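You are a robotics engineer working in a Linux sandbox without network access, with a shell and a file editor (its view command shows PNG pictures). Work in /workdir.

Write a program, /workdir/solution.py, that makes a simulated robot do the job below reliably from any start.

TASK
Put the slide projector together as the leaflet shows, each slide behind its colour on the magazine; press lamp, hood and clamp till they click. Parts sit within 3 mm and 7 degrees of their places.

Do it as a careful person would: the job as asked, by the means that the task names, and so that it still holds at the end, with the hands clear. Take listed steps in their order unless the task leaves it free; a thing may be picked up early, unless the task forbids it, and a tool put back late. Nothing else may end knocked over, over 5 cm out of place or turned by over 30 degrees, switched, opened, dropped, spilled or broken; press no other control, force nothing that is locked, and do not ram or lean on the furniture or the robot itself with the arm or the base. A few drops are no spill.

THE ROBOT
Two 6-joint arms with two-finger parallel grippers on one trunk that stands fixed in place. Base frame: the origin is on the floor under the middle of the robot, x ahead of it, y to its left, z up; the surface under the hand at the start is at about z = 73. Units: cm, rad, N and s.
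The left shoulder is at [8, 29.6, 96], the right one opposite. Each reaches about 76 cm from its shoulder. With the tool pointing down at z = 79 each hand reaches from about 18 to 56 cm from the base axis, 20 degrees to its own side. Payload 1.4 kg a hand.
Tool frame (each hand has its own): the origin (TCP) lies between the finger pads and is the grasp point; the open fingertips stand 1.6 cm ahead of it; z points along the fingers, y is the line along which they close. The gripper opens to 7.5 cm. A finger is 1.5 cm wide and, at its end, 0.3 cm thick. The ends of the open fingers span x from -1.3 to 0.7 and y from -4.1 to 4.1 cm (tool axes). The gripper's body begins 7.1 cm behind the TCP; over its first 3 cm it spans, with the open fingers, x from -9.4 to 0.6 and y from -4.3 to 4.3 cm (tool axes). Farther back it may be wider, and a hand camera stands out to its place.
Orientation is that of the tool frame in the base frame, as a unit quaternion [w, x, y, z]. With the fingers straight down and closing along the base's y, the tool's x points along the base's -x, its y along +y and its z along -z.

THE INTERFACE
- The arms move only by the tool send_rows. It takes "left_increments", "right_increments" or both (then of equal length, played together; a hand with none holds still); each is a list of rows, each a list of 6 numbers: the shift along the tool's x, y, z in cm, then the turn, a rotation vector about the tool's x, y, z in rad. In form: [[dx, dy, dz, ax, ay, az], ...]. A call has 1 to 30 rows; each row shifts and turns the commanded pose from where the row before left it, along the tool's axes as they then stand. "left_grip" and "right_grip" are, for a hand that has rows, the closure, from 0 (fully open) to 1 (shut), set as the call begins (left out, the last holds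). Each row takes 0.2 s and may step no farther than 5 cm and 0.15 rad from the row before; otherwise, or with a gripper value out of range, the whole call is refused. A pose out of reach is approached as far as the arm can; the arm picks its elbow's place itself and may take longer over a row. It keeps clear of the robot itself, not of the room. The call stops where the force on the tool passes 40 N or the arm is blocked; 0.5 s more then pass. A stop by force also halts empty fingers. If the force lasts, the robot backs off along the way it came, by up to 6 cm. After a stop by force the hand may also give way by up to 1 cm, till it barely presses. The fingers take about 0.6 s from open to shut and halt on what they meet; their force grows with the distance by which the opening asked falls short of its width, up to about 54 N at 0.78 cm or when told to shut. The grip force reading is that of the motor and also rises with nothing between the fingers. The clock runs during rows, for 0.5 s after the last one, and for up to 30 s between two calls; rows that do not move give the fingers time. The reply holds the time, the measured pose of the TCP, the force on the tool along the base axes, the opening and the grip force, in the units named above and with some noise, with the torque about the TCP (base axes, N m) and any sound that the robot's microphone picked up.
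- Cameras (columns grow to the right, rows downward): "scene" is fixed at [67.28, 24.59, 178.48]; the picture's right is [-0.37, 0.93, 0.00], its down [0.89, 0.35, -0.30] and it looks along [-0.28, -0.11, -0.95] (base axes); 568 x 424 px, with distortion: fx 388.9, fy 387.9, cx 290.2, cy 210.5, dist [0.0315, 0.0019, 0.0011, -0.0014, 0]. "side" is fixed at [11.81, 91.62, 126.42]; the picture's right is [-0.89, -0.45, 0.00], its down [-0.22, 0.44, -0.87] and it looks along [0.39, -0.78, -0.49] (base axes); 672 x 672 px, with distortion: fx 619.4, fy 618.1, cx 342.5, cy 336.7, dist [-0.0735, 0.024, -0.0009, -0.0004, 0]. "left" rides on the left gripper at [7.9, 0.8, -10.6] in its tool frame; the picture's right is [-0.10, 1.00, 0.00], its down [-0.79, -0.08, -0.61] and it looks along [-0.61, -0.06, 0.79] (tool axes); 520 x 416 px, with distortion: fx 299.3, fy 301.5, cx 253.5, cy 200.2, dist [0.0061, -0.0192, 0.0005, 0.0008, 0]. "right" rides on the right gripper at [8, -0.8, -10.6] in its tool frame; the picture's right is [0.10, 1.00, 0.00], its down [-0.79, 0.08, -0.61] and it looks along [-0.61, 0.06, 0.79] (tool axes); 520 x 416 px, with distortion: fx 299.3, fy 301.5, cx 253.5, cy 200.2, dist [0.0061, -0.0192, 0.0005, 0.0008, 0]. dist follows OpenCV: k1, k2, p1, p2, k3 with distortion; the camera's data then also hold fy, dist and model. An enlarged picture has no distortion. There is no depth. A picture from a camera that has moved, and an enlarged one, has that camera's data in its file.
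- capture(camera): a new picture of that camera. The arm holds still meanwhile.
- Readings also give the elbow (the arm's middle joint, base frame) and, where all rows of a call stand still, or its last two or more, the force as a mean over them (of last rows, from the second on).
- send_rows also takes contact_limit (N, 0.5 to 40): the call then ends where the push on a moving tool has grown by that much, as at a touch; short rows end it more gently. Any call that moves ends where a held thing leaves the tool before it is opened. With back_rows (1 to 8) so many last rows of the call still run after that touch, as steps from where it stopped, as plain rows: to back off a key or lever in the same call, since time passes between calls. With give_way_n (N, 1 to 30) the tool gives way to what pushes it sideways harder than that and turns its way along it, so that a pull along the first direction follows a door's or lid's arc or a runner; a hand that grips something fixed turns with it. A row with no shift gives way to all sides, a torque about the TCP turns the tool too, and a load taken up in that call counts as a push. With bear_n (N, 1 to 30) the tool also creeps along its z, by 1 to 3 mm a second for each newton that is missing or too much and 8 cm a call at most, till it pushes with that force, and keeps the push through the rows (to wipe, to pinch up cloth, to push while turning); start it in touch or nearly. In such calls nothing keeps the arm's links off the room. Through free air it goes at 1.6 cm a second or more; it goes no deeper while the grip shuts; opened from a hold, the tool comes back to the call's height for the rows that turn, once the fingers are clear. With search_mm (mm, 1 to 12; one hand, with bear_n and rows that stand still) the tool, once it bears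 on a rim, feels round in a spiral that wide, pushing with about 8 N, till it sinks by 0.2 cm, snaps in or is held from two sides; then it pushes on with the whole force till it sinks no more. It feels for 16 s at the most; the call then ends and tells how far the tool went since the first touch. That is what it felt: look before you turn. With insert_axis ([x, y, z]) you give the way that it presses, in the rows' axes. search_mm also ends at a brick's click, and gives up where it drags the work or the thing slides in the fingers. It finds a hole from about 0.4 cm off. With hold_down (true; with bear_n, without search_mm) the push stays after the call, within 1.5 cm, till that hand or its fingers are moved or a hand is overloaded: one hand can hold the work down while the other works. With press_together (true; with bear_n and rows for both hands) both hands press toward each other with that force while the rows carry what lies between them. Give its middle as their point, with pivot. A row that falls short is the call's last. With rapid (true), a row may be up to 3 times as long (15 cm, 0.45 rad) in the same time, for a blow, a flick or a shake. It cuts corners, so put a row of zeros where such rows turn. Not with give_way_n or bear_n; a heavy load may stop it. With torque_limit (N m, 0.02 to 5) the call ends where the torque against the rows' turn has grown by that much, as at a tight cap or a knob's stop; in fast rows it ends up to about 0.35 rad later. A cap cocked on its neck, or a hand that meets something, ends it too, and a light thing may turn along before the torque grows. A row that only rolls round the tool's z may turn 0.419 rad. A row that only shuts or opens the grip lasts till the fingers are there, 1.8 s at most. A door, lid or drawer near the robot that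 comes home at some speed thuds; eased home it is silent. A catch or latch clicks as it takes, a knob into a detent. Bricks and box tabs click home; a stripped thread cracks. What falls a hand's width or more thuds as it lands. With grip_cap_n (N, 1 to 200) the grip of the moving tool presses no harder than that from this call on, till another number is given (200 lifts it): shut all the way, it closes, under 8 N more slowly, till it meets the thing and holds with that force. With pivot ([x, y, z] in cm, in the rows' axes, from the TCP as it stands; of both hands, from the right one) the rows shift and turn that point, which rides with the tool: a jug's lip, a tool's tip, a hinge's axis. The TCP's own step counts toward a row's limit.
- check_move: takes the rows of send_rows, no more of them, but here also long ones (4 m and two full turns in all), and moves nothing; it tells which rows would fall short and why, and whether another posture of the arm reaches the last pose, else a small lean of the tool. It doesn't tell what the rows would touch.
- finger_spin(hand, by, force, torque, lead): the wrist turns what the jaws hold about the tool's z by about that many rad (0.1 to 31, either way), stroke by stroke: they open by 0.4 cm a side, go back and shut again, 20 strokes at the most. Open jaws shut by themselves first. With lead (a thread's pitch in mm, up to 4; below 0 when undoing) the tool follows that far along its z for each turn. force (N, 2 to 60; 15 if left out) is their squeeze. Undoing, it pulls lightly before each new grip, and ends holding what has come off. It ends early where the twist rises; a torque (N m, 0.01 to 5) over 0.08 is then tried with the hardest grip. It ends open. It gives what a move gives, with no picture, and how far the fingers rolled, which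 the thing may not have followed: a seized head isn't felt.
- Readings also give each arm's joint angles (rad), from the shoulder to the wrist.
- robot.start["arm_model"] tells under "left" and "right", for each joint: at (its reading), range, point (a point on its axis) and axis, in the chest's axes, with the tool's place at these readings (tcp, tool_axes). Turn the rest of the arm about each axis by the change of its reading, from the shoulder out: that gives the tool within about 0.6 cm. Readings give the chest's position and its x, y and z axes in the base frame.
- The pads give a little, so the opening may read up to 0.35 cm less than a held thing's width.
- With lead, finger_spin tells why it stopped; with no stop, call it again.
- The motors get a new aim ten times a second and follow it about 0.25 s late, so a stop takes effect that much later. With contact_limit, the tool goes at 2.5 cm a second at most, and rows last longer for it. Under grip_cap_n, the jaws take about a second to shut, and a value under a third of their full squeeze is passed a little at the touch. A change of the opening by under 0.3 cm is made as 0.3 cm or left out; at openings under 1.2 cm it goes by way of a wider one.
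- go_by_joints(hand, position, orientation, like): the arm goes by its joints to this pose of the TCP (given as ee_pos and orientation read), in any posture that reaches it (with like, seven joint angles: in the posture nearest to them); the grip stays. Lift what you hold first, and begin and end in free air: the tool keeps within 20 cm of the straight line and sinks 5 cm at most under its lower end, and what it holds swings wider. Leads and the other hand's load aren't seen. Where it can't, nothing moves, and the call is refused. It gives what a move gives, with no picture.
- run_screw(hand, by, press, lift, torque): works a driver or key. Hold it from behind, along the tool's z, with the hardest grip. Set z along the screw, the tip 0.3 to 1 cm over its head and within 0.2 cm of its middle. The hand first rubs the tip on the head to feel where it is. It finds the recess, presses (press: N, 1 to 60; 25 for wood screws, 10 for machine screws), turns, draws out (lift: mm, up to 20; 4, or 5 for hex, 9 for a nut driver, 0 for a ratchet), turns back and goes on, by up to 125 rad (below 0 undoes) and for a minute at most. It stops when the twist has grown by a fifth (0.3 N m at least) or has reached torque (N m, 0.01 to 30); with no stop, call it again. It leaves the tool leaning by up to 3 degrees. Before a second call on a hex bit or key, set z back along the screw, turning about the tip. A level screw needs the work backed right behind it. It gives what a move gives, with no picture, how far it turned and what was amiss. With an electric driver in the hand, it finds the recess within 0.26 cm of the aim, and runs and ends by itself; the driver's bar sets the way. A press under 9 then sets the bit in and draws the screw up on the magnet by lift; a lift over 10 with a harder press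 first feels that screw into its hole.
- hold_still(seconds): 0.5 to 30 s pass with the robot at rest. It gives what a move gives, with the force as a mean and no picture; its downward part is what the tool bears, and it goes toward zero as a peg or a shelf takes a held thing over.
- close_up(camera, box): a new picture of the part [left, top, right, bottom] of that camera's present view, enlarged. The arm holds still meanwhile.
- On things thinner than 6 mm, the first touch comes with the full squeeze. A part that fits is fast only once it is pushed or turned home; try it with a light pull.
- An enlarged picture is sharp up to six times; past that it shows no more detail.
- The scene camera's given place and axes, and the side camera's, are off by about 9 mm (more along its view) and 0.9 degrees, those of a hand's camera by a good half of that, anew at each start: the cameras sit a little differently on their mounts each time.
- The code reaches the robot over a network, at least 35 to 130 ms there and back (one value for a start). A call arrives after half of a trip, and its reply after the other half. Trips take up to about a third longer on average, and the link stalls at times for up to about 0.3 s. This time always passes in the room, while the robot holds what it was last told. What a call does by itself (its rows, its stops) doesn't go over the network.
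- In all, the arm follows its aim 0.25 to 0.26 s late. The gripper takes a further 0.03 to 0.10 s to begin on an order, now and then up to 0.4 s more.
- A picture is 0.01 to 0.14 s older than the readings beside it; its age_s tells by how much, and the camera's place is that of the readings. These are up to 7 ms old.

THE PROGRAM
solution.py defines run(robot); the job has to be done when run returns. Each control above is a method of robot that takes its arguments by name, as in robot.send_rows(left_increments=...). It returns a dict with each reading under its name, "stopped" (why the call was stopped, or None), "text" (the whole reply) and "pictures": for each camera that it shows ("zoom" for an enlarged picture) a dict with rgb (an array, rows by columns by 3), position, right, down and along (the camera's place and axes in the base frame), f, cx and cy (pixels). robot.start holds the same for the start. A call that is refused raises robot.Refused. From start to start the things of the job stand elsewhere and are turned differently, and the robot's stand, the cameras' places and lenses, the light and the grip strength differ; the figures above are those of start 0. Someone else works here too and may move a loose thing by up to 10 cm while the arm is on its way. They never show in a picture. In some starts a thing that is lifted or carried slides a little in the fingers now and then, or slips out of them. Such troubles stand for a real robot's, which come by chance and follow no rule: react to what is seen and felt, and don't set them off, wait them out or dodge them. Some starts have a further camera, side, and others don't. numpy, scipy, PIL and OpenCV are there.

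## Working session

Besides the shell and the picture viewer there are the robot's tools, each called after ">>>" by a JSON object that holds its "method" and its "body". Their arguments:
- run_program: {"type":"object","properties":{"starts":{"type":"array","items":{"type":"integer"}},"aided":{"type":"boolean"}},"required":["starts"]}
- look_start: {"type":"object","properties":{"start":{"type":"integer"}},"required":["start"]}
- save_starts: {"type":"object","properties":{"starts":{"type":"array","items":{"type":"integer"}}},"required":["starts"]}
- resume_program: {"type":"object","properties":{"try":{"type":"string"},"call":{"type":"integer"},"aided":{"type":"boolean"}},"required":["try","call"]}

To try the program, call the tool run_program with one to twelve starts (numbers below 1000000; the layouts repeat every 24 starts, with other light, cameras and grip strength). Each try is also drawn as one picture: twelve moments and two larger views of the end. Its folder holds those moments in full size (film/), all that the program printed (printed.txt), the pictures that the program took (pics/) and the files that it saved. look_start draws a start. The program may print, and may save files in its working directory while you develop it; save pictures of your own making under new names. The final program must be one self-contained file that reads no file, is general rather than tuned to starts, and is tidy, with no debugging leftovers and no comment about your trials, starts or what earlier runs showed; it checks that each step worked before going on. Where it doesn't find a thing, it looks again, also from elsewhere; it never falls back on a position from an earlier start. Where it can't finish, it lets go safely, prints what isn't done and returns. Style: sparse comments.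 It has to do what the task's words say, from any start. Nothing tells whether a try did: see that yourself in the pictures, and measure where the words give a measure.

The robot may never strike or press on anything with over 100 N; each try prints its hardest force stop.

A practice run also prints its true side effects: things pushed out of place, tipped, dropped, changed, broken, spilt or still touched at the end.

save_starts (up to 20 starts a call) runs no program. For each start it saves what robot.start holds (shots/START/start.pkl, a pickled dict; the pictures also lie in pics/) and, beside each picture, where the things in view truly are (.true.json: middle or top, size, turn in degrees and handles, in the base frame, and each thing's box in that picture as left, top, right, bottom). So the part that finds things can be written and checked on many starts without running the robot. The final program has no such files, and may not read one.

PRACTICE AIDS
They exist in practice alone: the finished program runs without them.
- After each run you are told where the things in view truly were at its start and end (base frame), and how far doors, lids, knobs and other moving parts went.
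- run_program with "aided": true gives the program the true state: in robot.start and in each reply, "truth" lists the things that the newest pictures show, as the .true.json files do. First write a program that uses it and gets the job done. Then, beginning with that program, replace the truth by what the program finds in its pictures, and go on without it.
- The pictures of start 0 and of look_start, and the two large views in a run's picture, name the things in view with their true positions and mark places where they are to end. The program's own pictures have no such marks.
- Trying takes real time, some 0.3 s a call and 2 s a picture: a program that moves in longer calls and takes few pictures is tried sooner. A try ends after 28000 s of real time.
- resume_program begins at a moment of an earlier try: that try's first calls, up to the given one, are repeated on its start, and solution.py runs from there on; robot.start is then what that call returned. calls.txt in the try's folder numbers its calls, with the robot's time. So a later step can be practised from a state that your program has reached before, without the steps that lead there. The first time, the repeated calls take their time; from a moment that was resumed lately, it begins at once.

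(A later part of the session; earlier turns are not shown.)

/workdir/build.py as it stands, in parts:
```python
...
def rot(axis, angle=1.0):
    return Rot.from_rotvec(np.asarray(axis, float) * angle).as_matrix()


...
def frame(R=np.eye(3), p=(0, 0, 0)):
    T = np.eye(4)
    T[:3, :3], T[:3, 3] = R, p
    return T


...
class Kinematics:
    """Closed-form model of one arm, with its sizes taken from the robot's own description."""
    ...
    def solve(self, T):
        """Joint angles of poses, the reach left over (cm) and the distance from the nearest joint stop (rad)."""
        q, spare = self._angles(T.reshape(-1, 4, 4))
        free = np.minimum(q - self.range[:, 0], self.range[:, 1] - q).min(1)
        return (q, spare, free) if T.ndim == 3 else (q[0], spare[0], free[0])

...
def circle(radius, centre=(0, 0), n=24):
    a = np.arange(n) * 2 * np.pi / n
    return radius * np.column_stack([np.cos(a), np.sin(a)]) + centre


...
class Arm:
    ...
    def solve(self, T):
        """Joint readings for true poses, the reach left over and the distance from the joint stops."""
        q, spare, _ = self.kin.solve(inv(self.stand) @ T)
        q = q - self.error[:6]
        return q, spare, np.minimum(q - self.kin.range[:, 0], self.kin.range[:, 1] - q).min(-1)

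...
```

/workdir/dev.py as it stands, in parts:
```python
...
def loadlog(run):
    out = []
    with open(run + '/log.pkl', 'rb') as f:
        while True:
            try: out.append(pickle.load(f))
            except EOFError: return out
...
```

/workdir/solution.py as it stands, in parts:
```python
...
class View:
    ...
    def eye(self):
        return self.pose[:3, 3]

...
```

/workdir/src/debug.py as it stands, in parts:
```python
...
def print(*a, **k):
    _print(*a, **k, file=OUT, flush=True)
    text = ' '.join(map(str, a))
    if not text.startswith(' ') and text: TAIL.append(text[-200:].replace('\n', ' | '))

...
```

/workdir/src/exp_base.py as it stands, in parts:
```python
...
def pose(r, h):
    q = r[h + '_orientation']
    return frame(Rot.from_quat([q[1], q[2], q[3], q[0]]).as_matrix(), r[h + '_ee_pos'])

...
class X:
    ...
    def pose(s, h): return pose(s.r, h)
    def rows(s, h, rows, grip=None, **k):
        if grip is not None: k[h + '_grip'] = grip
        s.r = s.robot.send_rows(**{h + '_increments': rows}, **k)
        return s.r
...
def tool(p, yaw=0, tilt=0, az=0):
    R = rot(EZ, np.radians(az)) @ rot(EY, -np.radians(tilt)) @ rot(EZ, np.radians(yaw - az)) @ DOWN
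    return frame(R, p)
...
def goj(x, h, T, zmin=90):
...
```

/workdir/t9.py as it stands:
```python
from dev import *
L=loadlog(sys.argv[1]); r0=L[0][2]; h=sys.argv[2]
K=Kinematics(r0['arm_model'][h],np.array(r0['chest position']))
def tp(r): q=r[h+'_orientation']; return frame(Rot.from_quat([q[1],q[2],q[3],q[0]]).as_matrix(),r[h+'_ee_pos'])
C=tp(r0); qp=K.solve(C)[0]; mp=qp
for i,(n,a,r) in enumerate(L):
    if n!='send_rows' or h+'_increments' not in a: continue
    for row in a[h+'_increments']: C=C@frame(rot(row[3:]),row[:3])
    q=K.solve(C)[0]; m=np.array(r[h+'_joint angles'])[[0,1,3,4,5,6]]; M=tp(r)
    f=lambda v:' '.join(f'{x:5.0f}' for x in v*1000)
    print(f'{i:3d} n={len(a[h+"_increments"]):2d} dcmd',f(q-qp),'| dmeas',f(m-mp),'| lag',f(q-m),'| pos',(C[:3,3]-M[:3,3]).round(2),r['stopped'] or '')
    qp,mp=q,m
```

```bash
cd /workdir && python t9.py runs/013_start8 left | head -90
```

```text
  1 n=14 dcmd  -932    65  -319   260   -10   364 | dmeas  -925    63  -317   261    -8   366 | lag    -7     2    -2    -1    -2    -2 | pos [-0.1   0.11 -0.02] 
 13 n=23 dcmd  2020   163   194  -726     8    25 | dmeas  2010   160   192  -725     3    22 | lag     3     5     0    -2     3     1 | pos [ 0.02 -0.08 -0.19] 
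 15 n=10 dcmd  -265   200  -295   254  -317  -968 | dmeas  -260   192  -276   238  -309  -959 | lag    -3    13   -18    13    -5    -8 | pos [ 0.16 -0.02 -0.05] 
 17 n=20 dcmd  -113  -295   464   -33   460  1903 | dmeas  -115  -282   444   -16   450  1891 | lag    -1     0     1    -4     5     4 | pos [ 0.14  0.06 -0.05] 
 19 n=18 dcmd -1630     4  -449   516  -144  -991 | dmeas -1623     5  -442   511  -137  -979 | lag    -8    -1    -5     1    -2    -8 | pos [-0.22  0.17  0.16] 
 28 n=27 dcmd  2162   615   186  -456   450  -915 | dmeas  2155   605   182  -452   441  -916 | lag    -1     9    -2    -3     7    -6 | pos [ 0.11  0.11 -0.22] 
 30 n= 4 dcmd   -25    21    51  -107     2   -58 | dmeas   -19    25    47   -99     5   -52 | lag    -7     5     2   -11     4   -12 | pos [ 0.22  0.24 -0.23] 
 32 n= 1 dcmd   -12    12     5   -22     0    -8 | dmeas   -14     5     7   -25     0   -13 | lag    -5    12     0    -7     4    -7 | pos [ 0.11  0.26 -0.4 ] 
 33 n= 1 dcmd     0     5    -0    -2     0     4 | dmeas     2     5     3    -8     0     0 | lag    -7    12    -3    -1     4    -3 | pos [ 0.1   0.26 -0.3 ] 
 34 n= 2 dcmd    -7    26     7   -34     2    -4 | dmeas    -5    28     7   -32     2    -1 | lag    -9    10    -2    -4     5    -6 | pos [ 0.24  0.31 -0.25] 
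 35 n= 1 dcmd    -8    13     5   -25     2    -6 | dmeas   -11    16     6   -30     0   -11 | lag    -6     7    -3     1     7    -1 | pos [ 0.12  0.25 -0.12] 
 36 n= 1 dcmd     4    -1    -2     7     1     7 | dmeas     4     2    -4    13     4     7 | lag    -5     4    -1    -4     4    -1 | pos [ 0.15  0.15 -0.09] 
 37 n= 1 dcmd     1    -4     3    -5    -2    -2 | dmeas    -2     2     4    -9     0     2 | lag    -3    -2    -2    -1     1    -5 | pos [0.14 0.04 0.04] 
 38 n= 2 dcmd     0     0     0     0     0     0 | dmeas     0     0    -4     3     1    -2 | lag    -3    -2     2    -4     0    -3 | pos [0.08 0.03 0.  ] 
 39 n= 3 dcmd    -0   -57     2    55     0    -0 | dmeas     2   -49     2    51     0     0 | lag    -5   -10     2     0     0    -3 | pos [0.16 0.06 0.24] 
 40 n= 1 dcmd    -0    -0     0     0     0    -0 | dmeas     0     0     0     0     0     0 | lag    -5   -10     2     0     0    -3 | pos [0.18 0.05 0.25] 
 41 n=19 dcmd  -578    10  -268  -470 -1604   -97 | dmeas  -581   -13  -246  -483 -1593   -94 | lag    -2    13   -20    13   -10    -7 | pos [ 0.14 -0.08 -0.02] 
 45 n= 4 dcmd     6    55    10   -58    13    -7 | dmeas     1    60    -7   -44     0   -14 | lag     3     8    -3    -2     3     0 | pos [-0.07 -0.03 -0.41] 
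 46 n= 2 dcmd     3     5    24   -35    12    12 | dmeas     6     3    31   -44    16    19 | lag    -0    10    -9     7    -1    -7 | pos [ 0.07 -0.   -0.22] 
 47 n= 1 dcmd    -2     2   -12    14    -5   -10 | dmeas    -4     4    -7     9     0   -10 | lag     2     8   -14    12    -6    -7 | pos [ 0.01 -0.09 -0.09] 
 50 n= 1 dcmd     2     9   -16    19    -2   -10 | dmeas     5    15   -28    31    -4   -14 | lag    -2     3    -2     0    -4    -3 | pos [-0.01  0.03 -0.07] 
 51 n= 1 dcmd    -3    -8    17   -18     2     7 | dmeas    -1    -1     4    -1     0     0 | lag    -3    -4    11   -16    -2     5 | pos [-0.01  0.08 -0.02] 
 52 n= 2 dcmd    -1     7    13   -31    -0     9 | dmeas    -2     0    28   -53     0    17 | lag    -2     3    -4     6    -3    -3 | pos [-0.01  0.09 -0.09] 
 53 n= 2 dcmd     0    20   -15    12     1   -11 | dmeas     0     8     0    -3    -2    -5 | lag    -2    15   -19    21    -0    -9 | pos [ 0.07  0.12 -0.34] 
 54 n= 2 dcmd    -1    25   -15     1     1    -6 | dmeas     0    28   -30    30    -1   -19 | lag    -2    12    -3    -7     2     4 | pos [ 0.06  0.13 -0.54] 
 55 n= 2 dcmd     0     0     0     0     0     0 | dmeas     0     4     0     0     0     0 | lag    -2     8    -3    -7     2     4 | pos [ 0.11  0.08 -0.31] 
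 56 n= 8 dcmd   -57  -129   -82   324   -20  -124 | dmeas   -56  -119   -80   324   -13  -126 | lag    -3    -2    -6    -7    -5     5 | pos [0.33 0.08 0.38] 
 57 n=14 dcmd   402    77  -367   454  1135  -538 | dmeas   398    63  -363   445  1126  -529 | lag     0    12    -9     2     4    -4 | pos [ 0.11 -0.01 -0.31] 
 59 n= 2 dcmd    12    23    15   -20    10    -1 | dmeas    10    33    -2   -10    14    -1 | lag     2     2     7    -8     0    -4 | pos [-0.04 -0.04 -0.25] 
 60 n= 1 dcmd     1    -5    30   -30    -4     2 | dmeas     4     0    31   -33    -7     1 | lag    -1    -2     6    -5     3    -3 | pos [-0.01  0.03 -0.03] 
 61 n= 1 dcmd    -1    -6     4    -1     1    -1 | dmeas     0    -2     4     1     2     0 | lag    -2    -7     6    -7     2    -4 | pos [0.11 0.04 0.17] 
 62 n= 1 dcmd    -1    -4     1    -3     2    -0 | dmeas     0    -7    12    -8     0     0 | lag    -2    -4    -5    -2     4    -5 | pos [0.27 0.01 0.35] 
 63 n= 3 dcmd    -1    11     7   -18    -0    -1 | dmeas    -2     0     0    -9     0    -1 | lag    -1     8     2   -11     4    -4 | pos [ 0.2   0.02 -0.34] 
 64 n= 3 dcmd     0     5    19   -24     0     0 | dmeas     0     2     4   -26     0     0 | lag    -1    11    16    -9     4    -4 | pos [-0.27  0.32 -0.94] 
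 65 n= 3 dcmd    -0   -14    54   -40    -0    -0 | dmeas     2   -28    61   -58     0     0 | lag    -3    25    10     9     4    -4 | pos [-0.59  0.65 -1.59] 
 66 n= 3 dcmd    -1   -14    54   -40    -0    -1 | dmeas    -2   -14    31   -31     0    -2 | lag    -3    25    32     1     3    -4 | pos [-0.95  0.84 -2.14] 
 67 n= 3 dcmd     0   -11    48   -37     0     0 | dmeas     2   -17    40   -37     5     2 | lag    -4    31    41     0    -2    -6 | pos [-1.26  1.13 -2.78] 
 68 n= 3 dcmd    -1   -10    46   -36    -0    -1 | dmeas     3   -25    51   -51     7    -2 | lag    -8    46    35    15    -9    -4 | pos [-1.56  1.38 -3.41] 
 69 n= 3 dcmd    -1    -7    42   -34    -0    -1 | dmeas    -1   -21    45   -45     0    -2 | lag    -8    60    32    26    -9    -3 | pos [-1.87  1.62 -4.04] 
 70 n= 3 dcmd    -1    -6    39   -33    -0    -1 | dmeas     1   -15    35   -35     2    -2 | lag   -10    69    36    28   -11    -2 | pos [-2.15  1.86 -4.64] 
 71 n= 3 dcmd    -1    -4    36   -32    -0    -1 | dmeas     0   -14    32   -33     3    -1 | lag   -10    79    40    29   -14    -1 | pos [-2.42  2.1  -5.23] 
 72 n= 3 dcmd    -1    -3    33   -31    -0    -1 | dmeas     2    -9    22   -24     2     0 | lag   -13    85    51    22   -16    -2 | pos [-2.69  2.34 -5.84] 
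 73 n= 6 dcmd    -2   -52  -228   280    -0    -2 | dmeas   -14     7  -160   296   -10    -4 | lag    -1    26   -17     6    -6    -0 | pos [ 0.03 -0.03 -0.86] 
 74 n= 3 dcmd     5   129  -260   156    -9    11 | dmeas     4   140  -260   157   -13     7 | lag    -0    15   -17     5    -3     4 | pos [ 0.05 -0.1  -0.35] 
 77 n=22 dcmd  -746  -966  1560  -853   -50  1639 | dmeas  -739  -950  1539  -844   -52  1642 | lag    -7    -1     4    -4    -0     1 | pos [-0.1   0.16 -0.05] 
 79 n= 3 dcmd   -12    83    41  -137    -7    -5 | dmeas   -10    77    47  -140    -4     2 | lag    -8     5    -2    -1    -3    -6 | pos [-0.06  0.2  -0.08] 
 81 n= 1 dcmd     0    29     2   -28    -3    -7 | dmeas     0    30     4   -35    -3    -9 | lag    -8     3    -4     6    -3    -4 | pos [-0.1   0.19 -0.04] 
 82 n= 2 dcmd     2    52     8   -59     1     5 | dmeas    -4    50     3   -38     0     0 | lag    -3     6     1   -15    -2     0 | pos [ 0.14  0.1  -0.1 ] 
 83 n= 2 dcmd     5    32     7   -53     2     7 | dmeas     7    32     2   -54     2     4 | lag    -4     6     6   -13    -3     3 | pos [-0.06  0.07 -0.19] 
 84 n= 1 dcmd    -1     0     4     2    -2     0 | dmeas    -3     0     7    -4    -4     5 | lag    -3     6     3    -8    -1    -2 | pos [-0.08  0.07 -0.2 ] 
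 85 n= 2 dcmd     0     0     0     0     0     0 | dmeas     2     0     2    -5     2     0 | lag    -5     6     1    -3    -3    -2 | pos [-0.12  0.06 -0.2 ] 
 86 n= 3 dcmd    -1   -79   -32   112    -0    -1 | dmeas    -4   -74   -18   105    -4    -2 | lag    -1     1   -12     4     1    -1 | pos [0.41 0.07 0.24] 
 87 n= 2 dcmd    -0   -49   -26    75    -0    -0 | dmeas    -2   -50   -26    76     0     0 | lag     1     2   -12     2     1    -1 | pos [0.39 0.09 0.2 ] 
 88 n=15 dcmd   637   756 -1354   616   229   533 | dmeas   636   756 -1361   622   222   531 | lag     2     2    -5    -3     8     1 | pos [ 0.14 -0.04  0.03] 
 92 n= 3 dcmd     7    10    69   -76     3     5 | dmeas     7    10    55   -68     7     5 | lag     2     2     9   -11     4     1 | pos [-0.04  0.01 -0.37] 
 93 n= 2 dcmd    -1     6    24   -25    -4     2 | dmeas     3     5    32   -30     0     0 | lag    -2     3     2    -6    -1     2 | pos [ 0.09  0.04 -0.17] 
 94 n= 1 dcmd    -4    -2    -5     2    -5     0 | dmeas    -3    -2     9    -9    -9     0 | lag    -3     4   -12     5     3     3 | pos [0.23 0.05 0.19] 
 97 n= 1 dcmd    -1     1    -9     5     3    -4 | dmeas     0     2   -13     9     9     0 | lag    -4     3    -8     1    -2    -1 | pos [0.22 0.07 0.07] 
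 98 n= 1 dcmd    -2    -1     6    -7    -4    -3 | dmeas     0     0     0    -2    -2     0 | lag    -6     2    -2    -4    -5    -5 | pos [ 0.19  0.1  -0.03] 
 99 n= 2 dcmd    -1     8    22   -31    -2    -2 | dmeas    -4     9     7   -21    -7     0 | lag    -2     1    14   -14     0    -7 | pos [ 0.    0.13 -0.35] 
100 n= 3 dcmd     3     9    29   -35     6    -2 | dmeas     2   -12    32   -28     4    -8 | lag    -1    23    11   -21     2    -1 | pos [-0.14  0.14 -1.39] 
101 n= 2 dcmd     1    -6   -46    66     1     4 | dmeas     0     5   -19    32     0     1 | lag     0    12   -16    13     4     3 | pos [-0.01  0.08 -0.2 ] 
102 n= 1 dcmd    -1    -6   -16    18    -1     3 | dmeas     2     5   -32    36     2     7 | lag    -3     1     0    -5     0    -1 | pos [ 0.11  0.05 -0.06] 
103 n= 1 dcmd    -1   -10    14   -17    -1    -1 | dmeas     1    -2    11   -15     0    -2 | lag    -4    -7     3    -7    -0    -1 | pos [0.19 0.15 0.25] 
106 n= 1 dcmd    -0    -5     7    -8    -1    -3 | dmeas    -3    -7    12   -13     0     0 | lag    -2    -5    -2    -2    -1    -4 | pos [0.15 0.04 0.29] 
107 n= 1 dcmd     1     2    -5     6    -1    -1 | dmeas     0     0    -2     2    -2    -3 | lag    -0    -4    -5     2    -1    -2 | pos [ 0.12 -0.07  0.34] 
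108 n= 2 dcmd     2     8    16   -25     1     2 | dmeas     3     0     7   -19     0     0 | lag    -1     5     4    -4     1    -0 | pos [-0.04  0.09 -0.29] 
109 n= 2 dcmd    -2    -9   -21    40    -0     1 | dmeas    -1     0    -7    28     0     0 | lag    -2    -4   -10     8     0     1 | pos [0.2  0.01 0.44] 
110 n= 1 dcmd    -1    -0    -8    -1    -0     2 | dmeas     0    -1   -23    12     0     2 | lag    -3    -3     5    -5    -0     1 | pos [0.1  0.14 0.08] 
111 n= 1 dcmd    -2    -1    16   -13    -2    -1 | dmeas     1     0    18   -16     0     0 | lag    -6    -4     3    -2    -2    -1 | pos [0.11 0.24 0.09] 
114 n= 1 dcmd     2     2     2    -2     1     1 | dmeas    -1     1     2    -3     0     0 | lag    -2    -4     3    -1    -1     1 | pos [-0.01  0.04  0.07] 
115 n= 1 dcmd     2     1     1    -0     0     2 | dmeas     1     0    -4     5     0     0 | lag    -2    -3     8    -6    -1     3 | pos [-0.01  0.05  0.  ] 
116 n= 2 dcmd     0     7    24   -33     2     2 | dmeas    -1     6    12   -22     0     0 | lag    -0    -2    20   -17     1     5 | pos [-0.11  0.08 -0.41] 
117 n= 2 dcmd    -2   -12   -23    39    -0    -1 | dmeas     1    -2   -10    26     0     0 | lag    -3   -12     7    -4     1     3 | pos [0.12 0.13 0.4 ] 
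118 n= 1 dcmd    -3    -5    -1    -3    -0     1 | dmeas    -3    -2    -7     5     2     5 | lag    -3   -15    12   -12    -1    -1 | pos [0.18 0.09 0.49] 
119 n= 1 dcmd     0    -6     8   -10    -2    -6 | dmeas    -2    -8    10   -16    -4    -9 | lag    -1   -13    10    -7     1     2 | pos [0.09 0.08 0.34] 
122 n= 1 dcmd    -0    11    -8     3     2    -1 | dmeas     0     0     0    -2     2     2 | lag    -2    -2     2    -1     1    -1 | pos [0.09 0.09 0.07] 
123 n= 1 dcmd     1     9    -5     2     3     1 | dmeas     0     3    -3     6     0     0 | lag    -1     4    -0    -5     3     0 | pos [ 0.12  0.11 -0.14] 
124 n= 3 dcmd    -0    15    14   -27     1    -2 | dmeas     0    14     5   -19     0     0 | lag    -1     5     9   -13     4    -2 | pos [ 0.04  0.12 -0.45] 
125 n= 3 dcmd     1    13    22   -32     1    -1 | dmeas     2    -9    23   -20     2     0 | lag    -2    27     8   -25     3    -2 | pos [ 0.08  0.16 -1.42] 
126 n= 2 dcmd     1   -12   -35    55     2     1 | dmeas     3    23   -37    35     5     0 | lag    -5    -8    10    -5     0    -1 | pos [0.03 0.24 0.09] 
127 n= 2 dcmd    -3   -27    10     6    -6     2 | dmeas    -3   -21     9     9    -5     3 | lag    -5   -14    11    -9    -1    -2 | pos [0.12 0.15 0.37] 
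128 n= 1 dcmd     1    -6     2    -4    -0    -4 | dmeas    -2   -10    10    -9     0     0 | lag    -2   -11     3    -4    -1    -6 | pos [0.24 0.06 0.52] 
131 n= 1 dcmd    -0    -0     5    -7    -1    -6 | dmeas    -2    -6    13   -12    -2    -6 | lag    -0    -5    -6     1     0    -6 | pos [0.19 0.01 0.38] 
132 n= 1 dcmd     1     5    -4     2     2     1 | dmeas     0     0     0    -2     2     0 | lag     1     0   -10     5    -0    -4 | pos [ 0.17 -0.03  0.25] 
133 n= 2 dcmd     1    14    12   -22    -1     2 | dmeas     2     4     6   -15    -2     0 | lag    -0    11    -4    -2     1    -3 | pos [ 0.07  0.05 -0.36] 
```

```bash
cd /workdir && cat > e5.py <<'E'
def run(robot):
    x = X(robot); h='left'
    def ramp(d, n):
        R = x.pose(h)[:3,:3]
        x.rows(h, [[*(np.array(d)/n @ R), 0,0,0]]*n)
    goj(x, 'right', tool([13,-56,102],-75))
    for T in (tool([48,7,92],-20,22,-28), tool([40,22,92],0)):
        goj(x, h, T)
        x.robot.hold_still(seconds=1.5)
        for e in np.eye(3):
            for s,k in ((1,8),(-1,14),(1,6)):
                for i in range(k): ramp(e*s*.1, 2)
            for s in (1,-1,1,-1): ramp(e*s*.6,1)
            for s in (1,-1,1,-1): ramp(e*s*.6,8)
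            x.robot.hold_still(seconds=1.5)
E
cat src/kin.py src/exp_base.py e5.py > solution.py
```

```text
(no output)
```

>>> {"method": "run_program", "body": {"starts": [8,15]}}

```text
start 8: the program ran to its end; ended at 255 s after 227 calls; force stops 0; side effects: none; picture: runs/014_start8/film.png
truly, at the start (base frame, cm): slide projector middle [47.2, -3.9, 77.8], turned -93.0 degrees; lamp mirror middle [34.1, 33.7, 76.3], turned -89.0 degrees; condenser middle [33.1, 28.8, 76.3], turned 153.0 degrees; heat filter middle [34.3, 18.7, 76.3], turned -89.0 degrees; condenser middle [42.8, 26.6, 76.3], turned -166.0 degrees; projection lens middle [63.3, -22.3, 75.2], turned -88.0 degrees; slide magazine middle [45.0, -32.3, 75.1], turned -88.0 degrees; green slide middle [35.0, -32.3, 76.3], turned -88.0 degrees; red slide middle [34.7, -23.3, 76.3], turned -88.0 degrees; white slide middle [35.3, -41.3, 76.3], turned -88.0 degrees; blue slide middle [35.1, -35.3, 76.3], turned -88.0 degrees; yellow slide middle [34.9, -29.3, 76.3], turned -88.0 degrees; purple slide middle [35.2, -38.3, 76.3], turned -88.0 degrees; orange slide middle [34.8, -26.3, 76.3], turned -88.0 degrees; projector lamp middle [36.3, 13.7, 74.4], turned 19.0 degrees; lamp hood middle [58.2, 27.0, 78.1], turned 156.0 degrees
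truly, at the end (base frame, cm): slide projector middle [47.2, -3.9, 77.8], turned -93.0 degrees; lamp mirror middle [34.1, 33.7, 76.3], turned -89.0 degrees; condenser middle [33.1, 28.8, 76.3], turned 153.0 degrees; heat filter middle [34.3, 18.7, 76.3], turned -89.0 degrees; condenser middle [42.8, 26.6, 76.3], turned -166.0 degrees; projection lens middle [63.3, -22.3, 75.2], turned -88.0 degrees; slide magazine middle [45.0, -32.3, 75.1], turned -88.0 degrees; green slide middle [35.0, -32.3, 76.3], turned -88.0 degrees; red slide middle [34.7, -23.3, 76.3], turned -88.0 degrees; white slide middle [35.3, -41.3, 76.3], turned -88.0 degrees; blue slide middle [35.1, -35.3, 76.3], turned -88.0 degrees; yellow slide middle [34.9, -29.3, 76.3], turned -88.0 degrees; purple slide middle [35.2, -38.3, 76.3], turned -88.0 degrees; orange slide middle [34.8, -26.3, 76.3], turned -88.0 degrees; projector lamp middle [36.3, 13.7, 74.4], turned 19.0 degrees; lamp hood middle [58.2, 27.0, 78.1], turned 156.0 degrees

start 15: the program ran to its end; ended at 266 s after 227 calls; force stops 0; side effects: none; picture: runs/014_start15/film.png
truly, at the start (base frame, cm): slide projector middle [44.5, 6.0, 77.8], turned -90.0 degrees; lamp mirror middle [34.0, 40.2, 76.3], turned -88.0 degrees; condenser middle [47.5, 34.8, 76.3], turned -9.0 degrees; heat filter middle [34.6, 25.2, 76.3], turned -88.0 degrees; condenser middle [42.4, 39.4, 76.3], turned -147.0 degrees; projection lens middle [53.5, -11.8, 75.7], turned -37.0 degrees; slide magazine middle [44.0, -23.3, 75.1], turned -90.0 degrees; green slide middle [34.0, -23.0, 76.3], turned -90.0 degrees; red slide middle [34.0, -14.0, 76.3], turned -90.0 degrees; white slide middle [34.0, -32.0, 76.3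], turned -90.0 degrees; blue slide middle [34.0, -26.0, 76.3], turned -90.0 degrees; yellow slide middle [34.0, -20.0, 76.3], turned -90.0 degrees; purple slide middle [34.0, -29.0, 76.3], turned -90.0 degrees; orange slide middle [34.0, -17.0, 76.3], turned -90.0 degrees; projector lamp middle [40.8, 25.7, 74.9], turned 81.0 degrees; lamp hood middle [62.2, 36.2, 77.9], turned 41.0 degrees
truly, at the end (base frame, cm): slide projector middle [44.5, 6.0, 77.8], turned -90.0 degrees; lamp mirror middle [34.0, 40.2, 76.3], turned -88.0 degrees; condenser middle [47.5, 34.8, 76.3], turned -9.0 degrees; heat filter middle [34.6, 25.2, 76.3], turned -88.0 degrees; condenser middle [42.4, 39.4, 76.3], turned -147.0 degrees; projection lens middle [53.5, -11.8, 75.7], turned -37.0 degrees; slide magazine middle [44.0, -23.3, 75.1], turned -90.0 degrees; green slide middle [34.0, -23.0, 76.3], turned -90.0 degrees; red slide middle [34.0, -14.0, 76.3], turned -90.0 degrees; white slide middle [34.0, -32.0, 76.3], turned -90.0 degrees; blue slide middle [34.0, -26.0, 76.3], turned -90.0 degrees; yellow slide middle [34.0, -20.0, 76.3], turned -90.0 degrees; purple slide middle [34.0, -29.0, 76.3], turned -90.0 degrees; orange slide middle [34.0, -17.0, 76.3], turned -90.0 degrees; projector lamp middle [40.8, 25.7, 74.9], turned 81.0 degrees; lamp hood middle [62.2, 36.2, 77.9], turned 41.0 degrees
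```

```bash
cd /workdir && cat > t10.py <<'E'
from dev import *
import matplotlib
E
python -c "import matplotlib" 2>&1; cat > t10.py <<'E'
from dev import *
def series(run,h='left'):
    L=loadlog(run); r0=L[0][2]
    K=Kinematics(r0['arm_model'][h],np.array(r0['chest position']))
    def tp(r): q=r[h+'_orientation']; return frame(Rot.from_quat([q[1],q[2],q[3],q[0]]).as_matrix(),r[h+'_ee_pos'])
    C=tp(r0); out=[]
    for i,(n,a,r) in enumerate(L):
        if n not in('send_rows','hold_still') or 'right_increments' in a: continue
        for row in a.get(h+'_increments',[]): C=C@frame(rot(row[3:]),row[:3])
        out.append((C,tp(r),K.solve(C)[0],K.solve(tp(r))[0],np.array(r[h+'_joint angles'])[[0,1,3,4,5,6]],len(a.get(h+'_increments',[]))))
    return out
def plot(curves,W=1400,H=150,scale=100):
    im=np.full((H,W,3),255,np.uint8); n=len(curves[0])
    for g in np.arange(-2,2.1,.5): cv2.line(im,(0,int(H/2-g*scale)),(W,int(H/2-g*scale)),(220,220,220))
    for c,col in zip(curves,[(0,0,255),(255,0,0),(0,160,0)]):
        P=np.column_stack([np.arange(n)*W/n+3,H/2-np.array(c)*scale]).astype(np.int32); cv2.polylines(im,[P],False,col,1,cv2.LINE_AA)
        for p in P: cv2.circle(im,tuple(p.tolist()),2,col,-1)
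    return cv2.copyMakeBorder(im,1,1,0,0,0)
if __name__=='__main__':
    S=series(sys.argv[1]); k=int(sys.argv[2]); S=S[1:113] if k==0 else S[114:]
    ims=[plot([[s[0][j,3]-S[0][0][j,3] for s in S],[s[1][j,3]-S[0][0][j,3] for s in S]],H=190,scale=90) for j in range(3)]
    ims+=[plot([[(s[2][j]-S[0][2][j])*20 for s in S],[(s[4][j]-S[0][2][j])*20 for s in S]],H=130,scale=60) for j in range(5)]
    cv2.imwrite('v/a.png',np.vstack(ims))
E
rm -f v/a.png; python t10.py runs/014_start8 0
```

```text
Traceback (most recent call last):
  File "<string>", line 1, in <module>
    import matplotlib
ModuleNotFoundError: No module named 'matplotlib'
```

View /workdir/v/a.png

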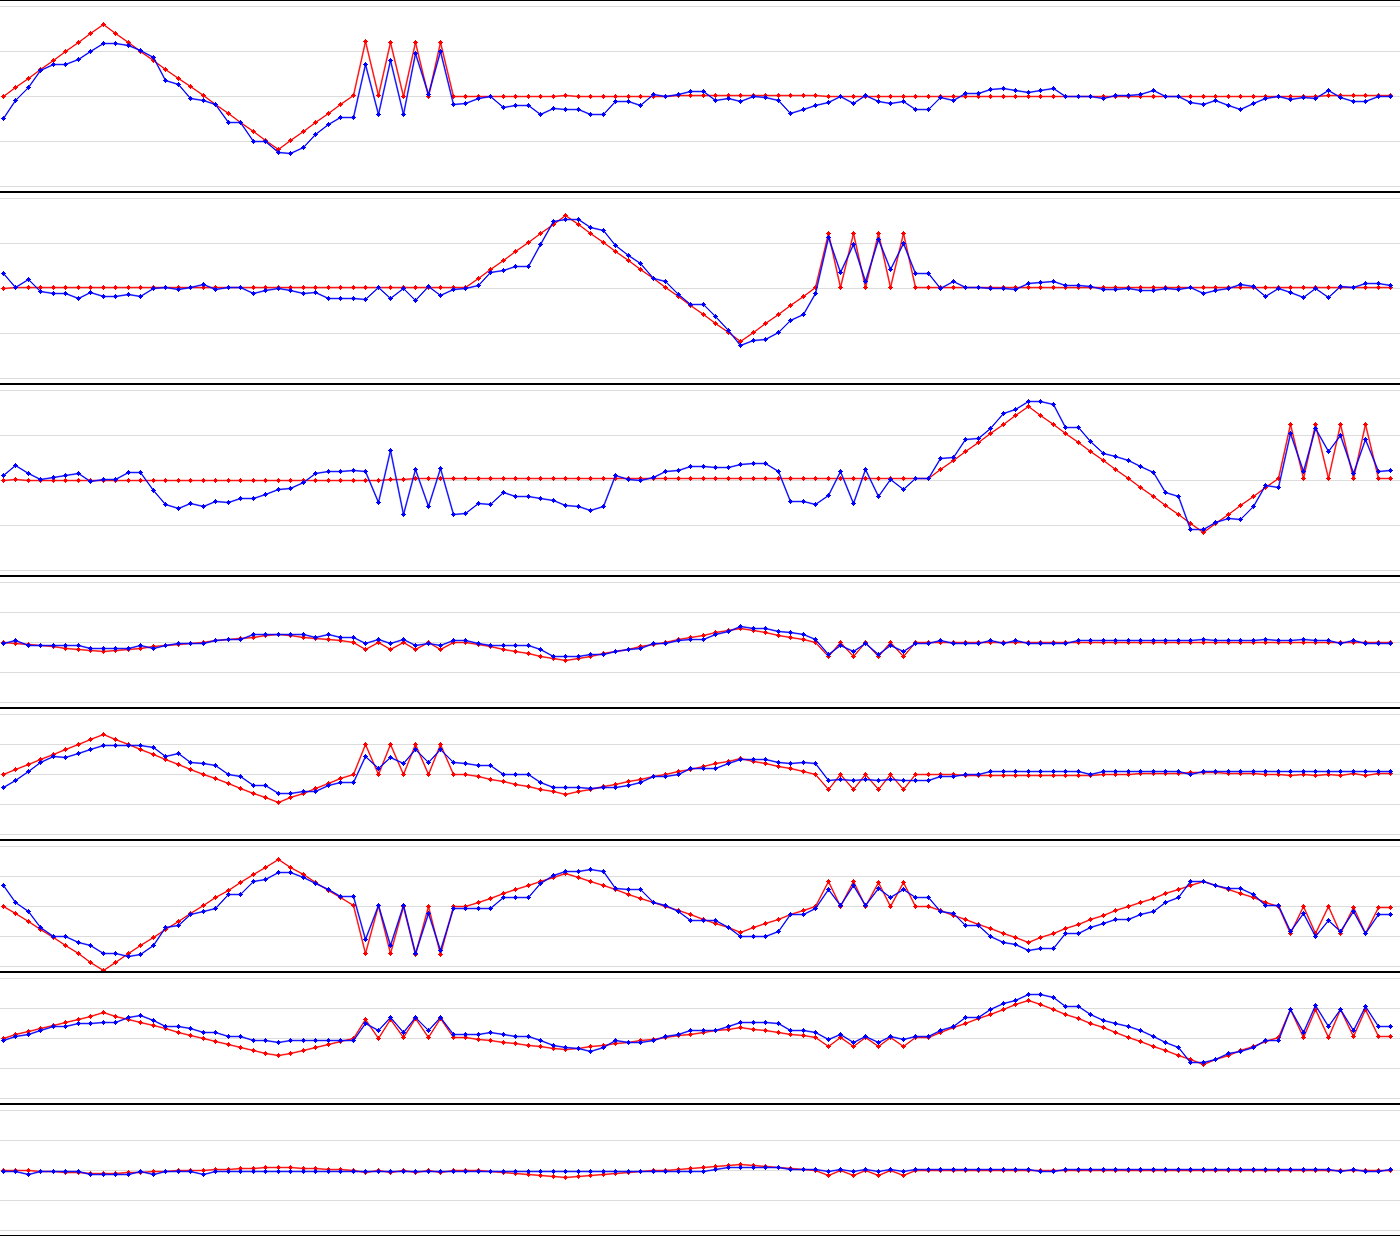

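```bash
cd /workdir && cat > t11.py <<'E'
from t10 import *
S=series(sys.argv[1]); a,b=int(sys.argv[2]),int(sys.argv[3])
f=lambda v:' '.join(f'{x:6.1f}' for x in v*1000)
for s in S[a:b]: print(s[5],f(s[2]-S[a][2]),'|',f(s[3]-S[a][2]),'|',' '.join(f'{x:4.0f}' for x in (s[4]-S[a][2])*1000),'|',(s[1][:3,3]-s[0][:3,3]).round(2))
E
python t11.py runs/014_start8 114 152; python t11.py runs/014_start15 114 152
```

```text
0    0.0    0.0    0.0    0.0    0.0    0.0 |    3.7    4.9   12.9  -16.4    2.4   -3.5 |    2    6   11  -16    2   -2 | [-0.01 -0.07 -0.5 ]
2   -0.5    3.9   -5.8    1.9   -0.0   -0.5 |    3.8    6.6    9.4  -10.7    1.6   -3.3 |    4    6   11  -11    2   -2 | [-0.16 -0.08 -0.46]
2   -1.1    7.8  -11.6    3.8   -0.0   -1.1 |    4.2    6.3   -2.5   -2.4    2.4   -2.9 |    4    6   -3   -2    2   -2 | [-0.13 -0.11 -0.17]
2   -1.6   11.7  -17.5    5.8   -0.0   -1.6 |    3.9    6.8  -11.9    0.2    1.7   -3.2 |    2    8  -12    0    2   -2 | [-0.04 -0.15  0.02]
2   -2.1   15.6  -23.4    7.7   -0.0   -2.1 |    3.0   10.0  -18.2    3.4    1.7   -2.2 |    2   10  -19    3    2   -2 | [-0.05 -0.15  0.06]
2   -2.7   19.6  -29.3    9.7   -0.0   -2.7 |    2.9   10.4  -18.8    3.6    1.7   -2.2 |    2   10  -19    3    2   -2 | [-0.14 -0.15  0.06]
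2   -3.2   23.5  -35.2   11.7   -0.0   -3.2 |    2.9   14.3  -23.1    3.9    1.7   -2.2 |    2   15  -24    5    2   -2 | [-0.15 -0.17  0.02]
2   -3.7   27.5  -41.1   13.7   -0.0   -3.7 |    2.6   18.3  -32.3    9.1    1.7   -2.5 |    2   18  -33    8    2   -2 | [-0.14 -0.18  0.1 ]
2   -4.2   31.4  -47.1   15.7   -0.0   -4.2 |    2.3   22.7  -36.1    8.5    1.7   -2.8 |    2   24  -36    8    2   -2 | [-0.14 -0.19  0.03]
2   -3.7   27.5  -41.1   13.7   -0.0   -3.7 |    2.1   22.4  -37.2   10.0    1.7   -3.1 |    2   24  -38   10    2   -2 | [-0.04 -0.18  0.07]
2   -3.2   23.5  -35.2   11.7   -0.0   -3.2 |    2.9   22.3  -37.0    9.9    1.7   -2.3 |    2   24  -38   10    2   -2 | [ 0.05 -0.21  0.07]
2   -2.7   19.6  -29.3    9.7   -0.0   -2.7 |    3.4   21.9  -29.8    9.4    2.4   -1.8 |    2   22  -31   10    2   -2 | [-0.03 -0.18 -0.07]
2   -2.1   15.6  -23.3    7.7   -0.0   -2.1 |    2.9   20.5  -26.6    9.5    2.0   -2.2 |    2   20  -26    8    2   -2 | [-0.01 -0.15 -0.09]
2   -1.6   11.7  -17.4    5.7   -0.0   -1.6 |    2.7   12.5  -12.6    3.5    2.0   -2.4 |    2   13  -14    3    2   -2 | [-0.11 -0.09 -0.14]
2   -1.1    7.8  -11.6    3.8   -0.0   -1.1 |    2.7   12.6  -12.3    3.1    2.0   -2.4 |    2   13  -14    3    2   -2 | [-0.01 -0.09 -0.15]
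2   -0.6    3.9   -5.7    1.8   -0.0   -0.6 |    3.1    7.9   -4.5   -0.0    2.0   -2.0 |    2   10   -7    1    2   -2 | [-0.03 -0.08 -0.17]
2   -0.0    0.0    0.1   -0.1   -0.0   -0.0 |    3.3    4.5    1.4   -2.5    2.0   -1.8 |    2    4    2   -2    2   -2 | [-0.02 -0.07 -0.19]
2    0.5   -3.9    5.8   -2.0    0.0    0.5 |    2.3   -1.1   10.1   -5.6    2.0   -2.9 |    2   -1    9   -6    2   -2 | [-0.05 -0.   -0.2 ]
2    1.1   -7.8   11.6   -3.8    0.0    1.1 |    3.2    0.4    8.3   -3.3    1.6   -1.9 |    2   -1    9   -4    2   -2 | [ 0.03 -0.04 -0.2 ]
2    1.6  -11.6   17.3   -5.7    0.0    1.6 |    5.1   -8.9   17.3   -5.0    2.0   -2.1 |    4  -10   18   -6    2    0 | [-0.05 -0.06 -0.09]
2    2.2  -15.5   23.0   -7.6    0.0    2.2 |    3.9  -15.2   27.8   -9.2    2.0   -1.3 |    4  -13   26   -9    2    0 | [-0.1   0.01 -0.12]
2    2.7  -19.3   28.7   -9.4    0.0    2.7 |    6.7  -19.2   36.1  -11.5    1.6    1.6 |    6  -20   39  -14    2    1 | [-0.18 -0.07 -0.17]
2    3.3  -23.2   34.4  -11.2    0.0    3.3 |    6.7  -19.2   36.1  -11.5    1.6    1.6 |    6  -20   39  -14    2    1 | [-0.08 -0.07 -0.17]
2    2.7  -19.3   28.7   -9.4    0.0    2.7 |    5.6  -19.2   36.0  -11.5    1.6    0.5 |    4  -20   39  -14    2    1 | [-0.17 -0.03 -0.17]
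2    2.2  -15.5   23.0   -7.5    0.0    2.2 |    4.6  -18.6   32.0  -12.0    2.4    1.4 |    4  -18   33  -13    2    1 | [-0.14 -0.01 -0.11]
2    1.6  -11.6   17.3   -5.7    0.0    1.6 |    4.2  -18.5   31.5  -12.0    0.5    1.0 |    4  -20   33  -13    2    1 | [-0.23 -0.03 -0.1 ]
2    1.1   -7.7   11.6   -3.9    0.0    1.1 |    4.6  -16.5   20.3   -6.6    1.3    1.5 |    4  -15   20   -7    2    1 | [-0.16 -0.07  0.09]
2    0.5   -3.9    5.9   -2.0    0.0    0.5 |    4.0   -8.7    8.3   -2.5    1.3    0.9 |    4   -8    7   -2    2    1 | [-0.06 -0.09  0.1 ]
2    0.0    0.0    0.1   -0.1    0.0    0.0 |    3.3   -4.7    3.6   -1.8    1.3    2.1 |    2   -4    4   -2    2    1 | [-0.06 -0.09  0.07]
1   -3.1   23.6  -35.1   11.5   -0.0   -3.1 |   -0.3   16.8  -26.5    6.8    1.3   -1.5 |   -1   18  -28    7    2   -2 | [-0.11 -0.06  0.03]
1    0.0    0.0    0.1   -0.1    0.0    0.0 |    3.7    9.7   -9.6    5.3    1.6   -1.5 |    4    8   -8    3    2    0 | [ 0.07 -0.11 -0.1 ]
1   -3.2   23.5  -35.2   11.7   -0.0   -3.2 |    0.5   18.1  -38.3   13.4    2.1   -0.7 |   -1   20  -42   15    2   -2 | [ 0.04 -0.12  0.25]
1   -0.1   -0.0   -0.1    0.1   -0.0   -0.1 |    2.6    7.1  -10.9    7.2    2.0    1.5 |    2    8  -10    7    2    0 | [ 0.08 -0.08  0.02]
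8   -3.2   23.5  -35.4   11.9   -0.0   -3.2 |    0.9   23.1  -38.4   12.4    1.3   -0.3 |    1   24  -38   12    2    0 | [ 0.04 -0.15  0.08]
8   -0.1   -0.1   -0.2    0.3   -0.0   -0.1 |   -0.2    8.0   -4.6    2.0    1.6   -1.3 |    1    8   -5    1    2    0 | [ 0.05  0.03 -0.17]
8   -3.2   23.5  -35.6   12.1   -0.0   -3.2 |    0.9   18.4  -32.5   11.2    1.3   -0.2 |    1   18  -33   10    2    0 | [-0.07 -0.13  0.1 ]
8   -0.1   -0.1   -0.4    0.4   -0.0   -0.1 |    2.1    7.9   -7.4    4.8    1.6   -1.0 |    2    8   -8    5    2    0 | [ 0.04 -0.05 -0.1 ]
0   -0.1   -0.1   -0.4    0.4   -0.0   -0.1 |    2.1    7.9   -7.4    4.8    1.6   -1.0 |    2    8   -8    5    2    0 | [ 0.04 -0.05 -0.1 ]
0    0.0    0.0    0.0    0.0    0.0    0.0 |    1.7   -2.7   -0.1    2.3    1.8    0.7 |    2   -4    1    2    2    0 | [-0.05 -0.02  0.1 ]
2   -0.5    3.9   -5.8    1.9    0.0   -0.5 |    2.4   -1.9   -0.9    2.8    3.7    1.5 |    2   -2   -0    2    2    1 | [-0.14 -0.02  0.09]
2   -1.1    7.8  -11.7    3.9    0.0   -1.1 |    0.7   -1.7   -9.1    4.4    3.0    1.7 |    0    0  -11    7    2    1 | [-0.05 -0.01  0.26]
2   -1.6   11.8  -17.6    5.8    0.0   -1.6 |   -0.2    3.5  -14.9    7.0    2.6    0.8 |   -1    3  -14    7    2    1 | [-0.07 -0.    0.22]
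2   -2.1   15.7  -23.5    7.8    0.0   -2.1 |   -0.3    6.0  -21.1   10.6    2.6    0.7 |   -1    5  -20   11    2    1 | [-0.1  -0.01  0.28]
2   -2.6   19.6  -29.5    9.8    0.0   -2.6 |   -0.5    7.9  -21.5    9.2    2.6    0.5 |   -1    9  -21   11    2    1 | [-0.16 -0.01  0.22]
2   -3.1   23.6  -35.4   11.8    0.0   -3.1 |   -0.3   14.6  -30.8   13.8    2.2    0.8 |   -1   14  -30   12    2    1 | [-0.15 -0.05  0.21]
2   -3.6   27.6  -41.5   13.9    0.0   -3.6 |   -2.8   13.5  -31.9   14.0    2.6    2.3 |   -3   14  -32   16    2    1 | [-0.2   0.03  0.27]
2   -4.1   31.6  -47.5   15.9    0.0   -4.1 |   -2.6   17.9  -36.9   14.6    2.6    0.5 |   -3   19  -39   16    2    1 | [-0.2   0.01  0.23]
2   -3.6   27.6  -41.5   13.9    0.0   -3.6 |   -2.5   17.5  -36.3   14.4    2.6    0.5 |   -3   19  -39   16    2    1 | [-0.11  0.01  0.23]
2   -3.1   23.6  -35.4   11.8    0.0   -3.1 |   -3.0   18.6  -36.9   15.8    2.2    2.0 |   -3   19  -37   16    2    1 | [-0.03  0.02  0.21]
2   -2.6   19.6  -29.5    9.8    0.0   -2.6 |   -2.7   19.2  -34.2   14.9    3.7    0.4 |   -3   19  -34   16    2    1 | [0.02 0.05 0.13]
2   -2.1   15.7  -23.5    7.8    0.0   -2.1 |   -1.2   18.0  -27.3   15.1    2.5    1.9 |   -1   17  -25   14    2    1 | [-0.08  0.01  0.03]
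2   -1.6   11.8  -17.5    5.8    0.0   -1.6 |   -0.8   13.5  -17.8   10.0    2.5    2.3 |   -1   14  -18   11    2    1 | [-0.1   0.02 -0.04]
2   -1.1    7.8  -11.6    3.8    0.0   -1.1 |    0.2   11.6  -16.8   11.0    2.5    3.3 |    0   10  -14   11    2    1 | [-0.05 -0.01  0.01]
2   -0.6    3.9   -5.7    1.8    0.0   -0.6 |   -0.3    6.3   -7.3    6.8    2.5    2.7 |   -1    5   -6    5    2    1 | [-0.08  0.04 -0.03]
2   -0.0    0.0    0.1   -0.1    0.0   -0.0 |   -0.4    1.8   -4.1    6.2    2.9    2.6 |    0    2   -4    5    2    1 | [-0.03  0.06  0.05]
2    0.5   -3.9    6.0   -2.1   -0.0    0.5 |   -0.6   -1.9    2.9    4.8    2.5    2.5 |   -1   -4    5    4    2    1 | [-0.07  0.09  0.02]
2    1.0   -7.8   11.8   -4.0   -0.0    1.0 |    0.3   -4.9    5.9    2.8    2.9    3.3 |    0   -5    5    4    2    1 | [0.   0.07 0.05]
2    1.5  -11.7   17.6   -5.9   -0.0    1.5 |   -0.7  -10.3   18.7   -2.6    2.5    2.4 |   -1  -12   21   -3    2    1 | [-0.09  0.13 -0.05]
2    2.1  -15.5   23.3   -7.8   -0.0    2.1 |   -0.5  -14.7   22.0   -3.5    2.9    2.6 |    0  -14   22   -3    2    1 | [-0.04  0.14  0.02]
2    2.6  -19.4   29.0   -9.6   -0.0    2.6 |    1.3  -19.9   28.9   -5.2    2.9    2.3 |    0  -19   29   -5    2    3 | [-0.08  0.11  0.04]
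2    3.1  -23.2   34.7  -11.5   -0.0    3.1 |   -0.2  -18.3   27.4   -3.2    2.5    2.9 |    0  -19   29   -5    2    3 | [0.02 0.15 0.03]
2    2.6  -19.4   29.0   -9.6   -0.0    2.6 |    1.3  -17.4   26.4   -3.2    2.5    4.3 |    0  -19   29   -5    2    3 | [-0.07  0.09  0.02]
2    2.1  -15.5   23.3   -7.8   -0.0    2.1 |    0.6  -18.5   26.9   -4.5    2.9    3.6 |    0  -19   28   -5    2    3 | [-0.14  0.12  0.04]
2    1.5  -11.7   17.5   -5.9   -0.0    1.5 |   -0.3  -19.4   22.7   -5.7    2.2    4.8 |    0  -18   21   -3    2    3 | [-0.09  0.11  0.15]
2    1.0   -7.8   11.8   -4.0   -0.0    1.0 |   -0.3  -19.4   22.7   -5.7    2.2    4.8 |   -1  -18   21   -3    2    3 | [-0.19  0.11  0.15]
2    0.5   -3.9    6.0   -2.1   -0.0    0.5 |    0.5  -12.3   11.0   -3.1    2.6    5.5 |    0  -11   10   -2    2    3 | [-0.07  0.04  0.17]
2   -0.0    0.0    0.2   -0.2    0.0   -0.0 |   -0.4  -11.0    9.8   -1.3    2.2    4.7 |   -1  -11   10   -2    2    3 | [-0.18  0.07  0.16]
1   -3.1   23.7  -35.3   11.6    0.0   -3.1 |   -4.7   14.9  -30.8   11.5    2.6    2.4 |   -5   14  -30   11    2    1 | [-0.06  0.09  0.2 ]
1   -0.1    0.0    0.2   -0.2    0.0   -0.1 |    0.7    3.8   -3.9    4.0    2.9    3.7 |    0    3   -4    4    2    3 | [ 0.    0.01 -0.03]
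1   -3.1   23.6  -35.4   11.8    0.0   -3.1 |   -2.0   13.9  -31.6   13.4    2.6    3.0 |   -1   14  -32   12    2    3 | [-0.1  -0.    0.25]
1   -0.1   -0.0    0.0   -0.0    0.0   -0.1 |   -1.1    1.6    0.9    5.2    2.0    3.9 |   -1    2    1    4    2    3 | [-0.14  0.08 -0.05]
8   -3.1   23.6  -35.6   12.1    0.0   -3.1 |   -2.7   11.1  -27.6   12.0    2.6    2.3 |   -3   12  -28   12    2    1 | [-0.16  0.04  0.25]
8   -0.1   -0.1   -0.2    0.3    0.0   -0.1 |   -2.3    3.7   -5.1    7.1    2.5    2.7 |   -3    2   -2    5    2    1 | [-0.02  0.11  0.  ]
8   -3.1   23.5  -35.8   12.3    0.0   -3.1 |   -3.2   11.4  -24.4    8.6    2.6    1.8 |   -3   12  -27   11    2    1 | [-0.16  0.06  0.15]
8   -0.1   -0.1   -0.4    0.5    0.0   -0.1 |   -1.6    1.7   -0.9    4.9    2.5    1.5 |   -1    2   -0    5    2    1 | [-0.08  0.1  -0.03]
0   -0.1   -0.1   -0.4    0.5    0.0   -0.1 |   -1.6    1.7   -0.9    4.9    2.5    1.5 |   -1    2   -0    5    2    1 | [-0.08  0.1  -0.03]
```

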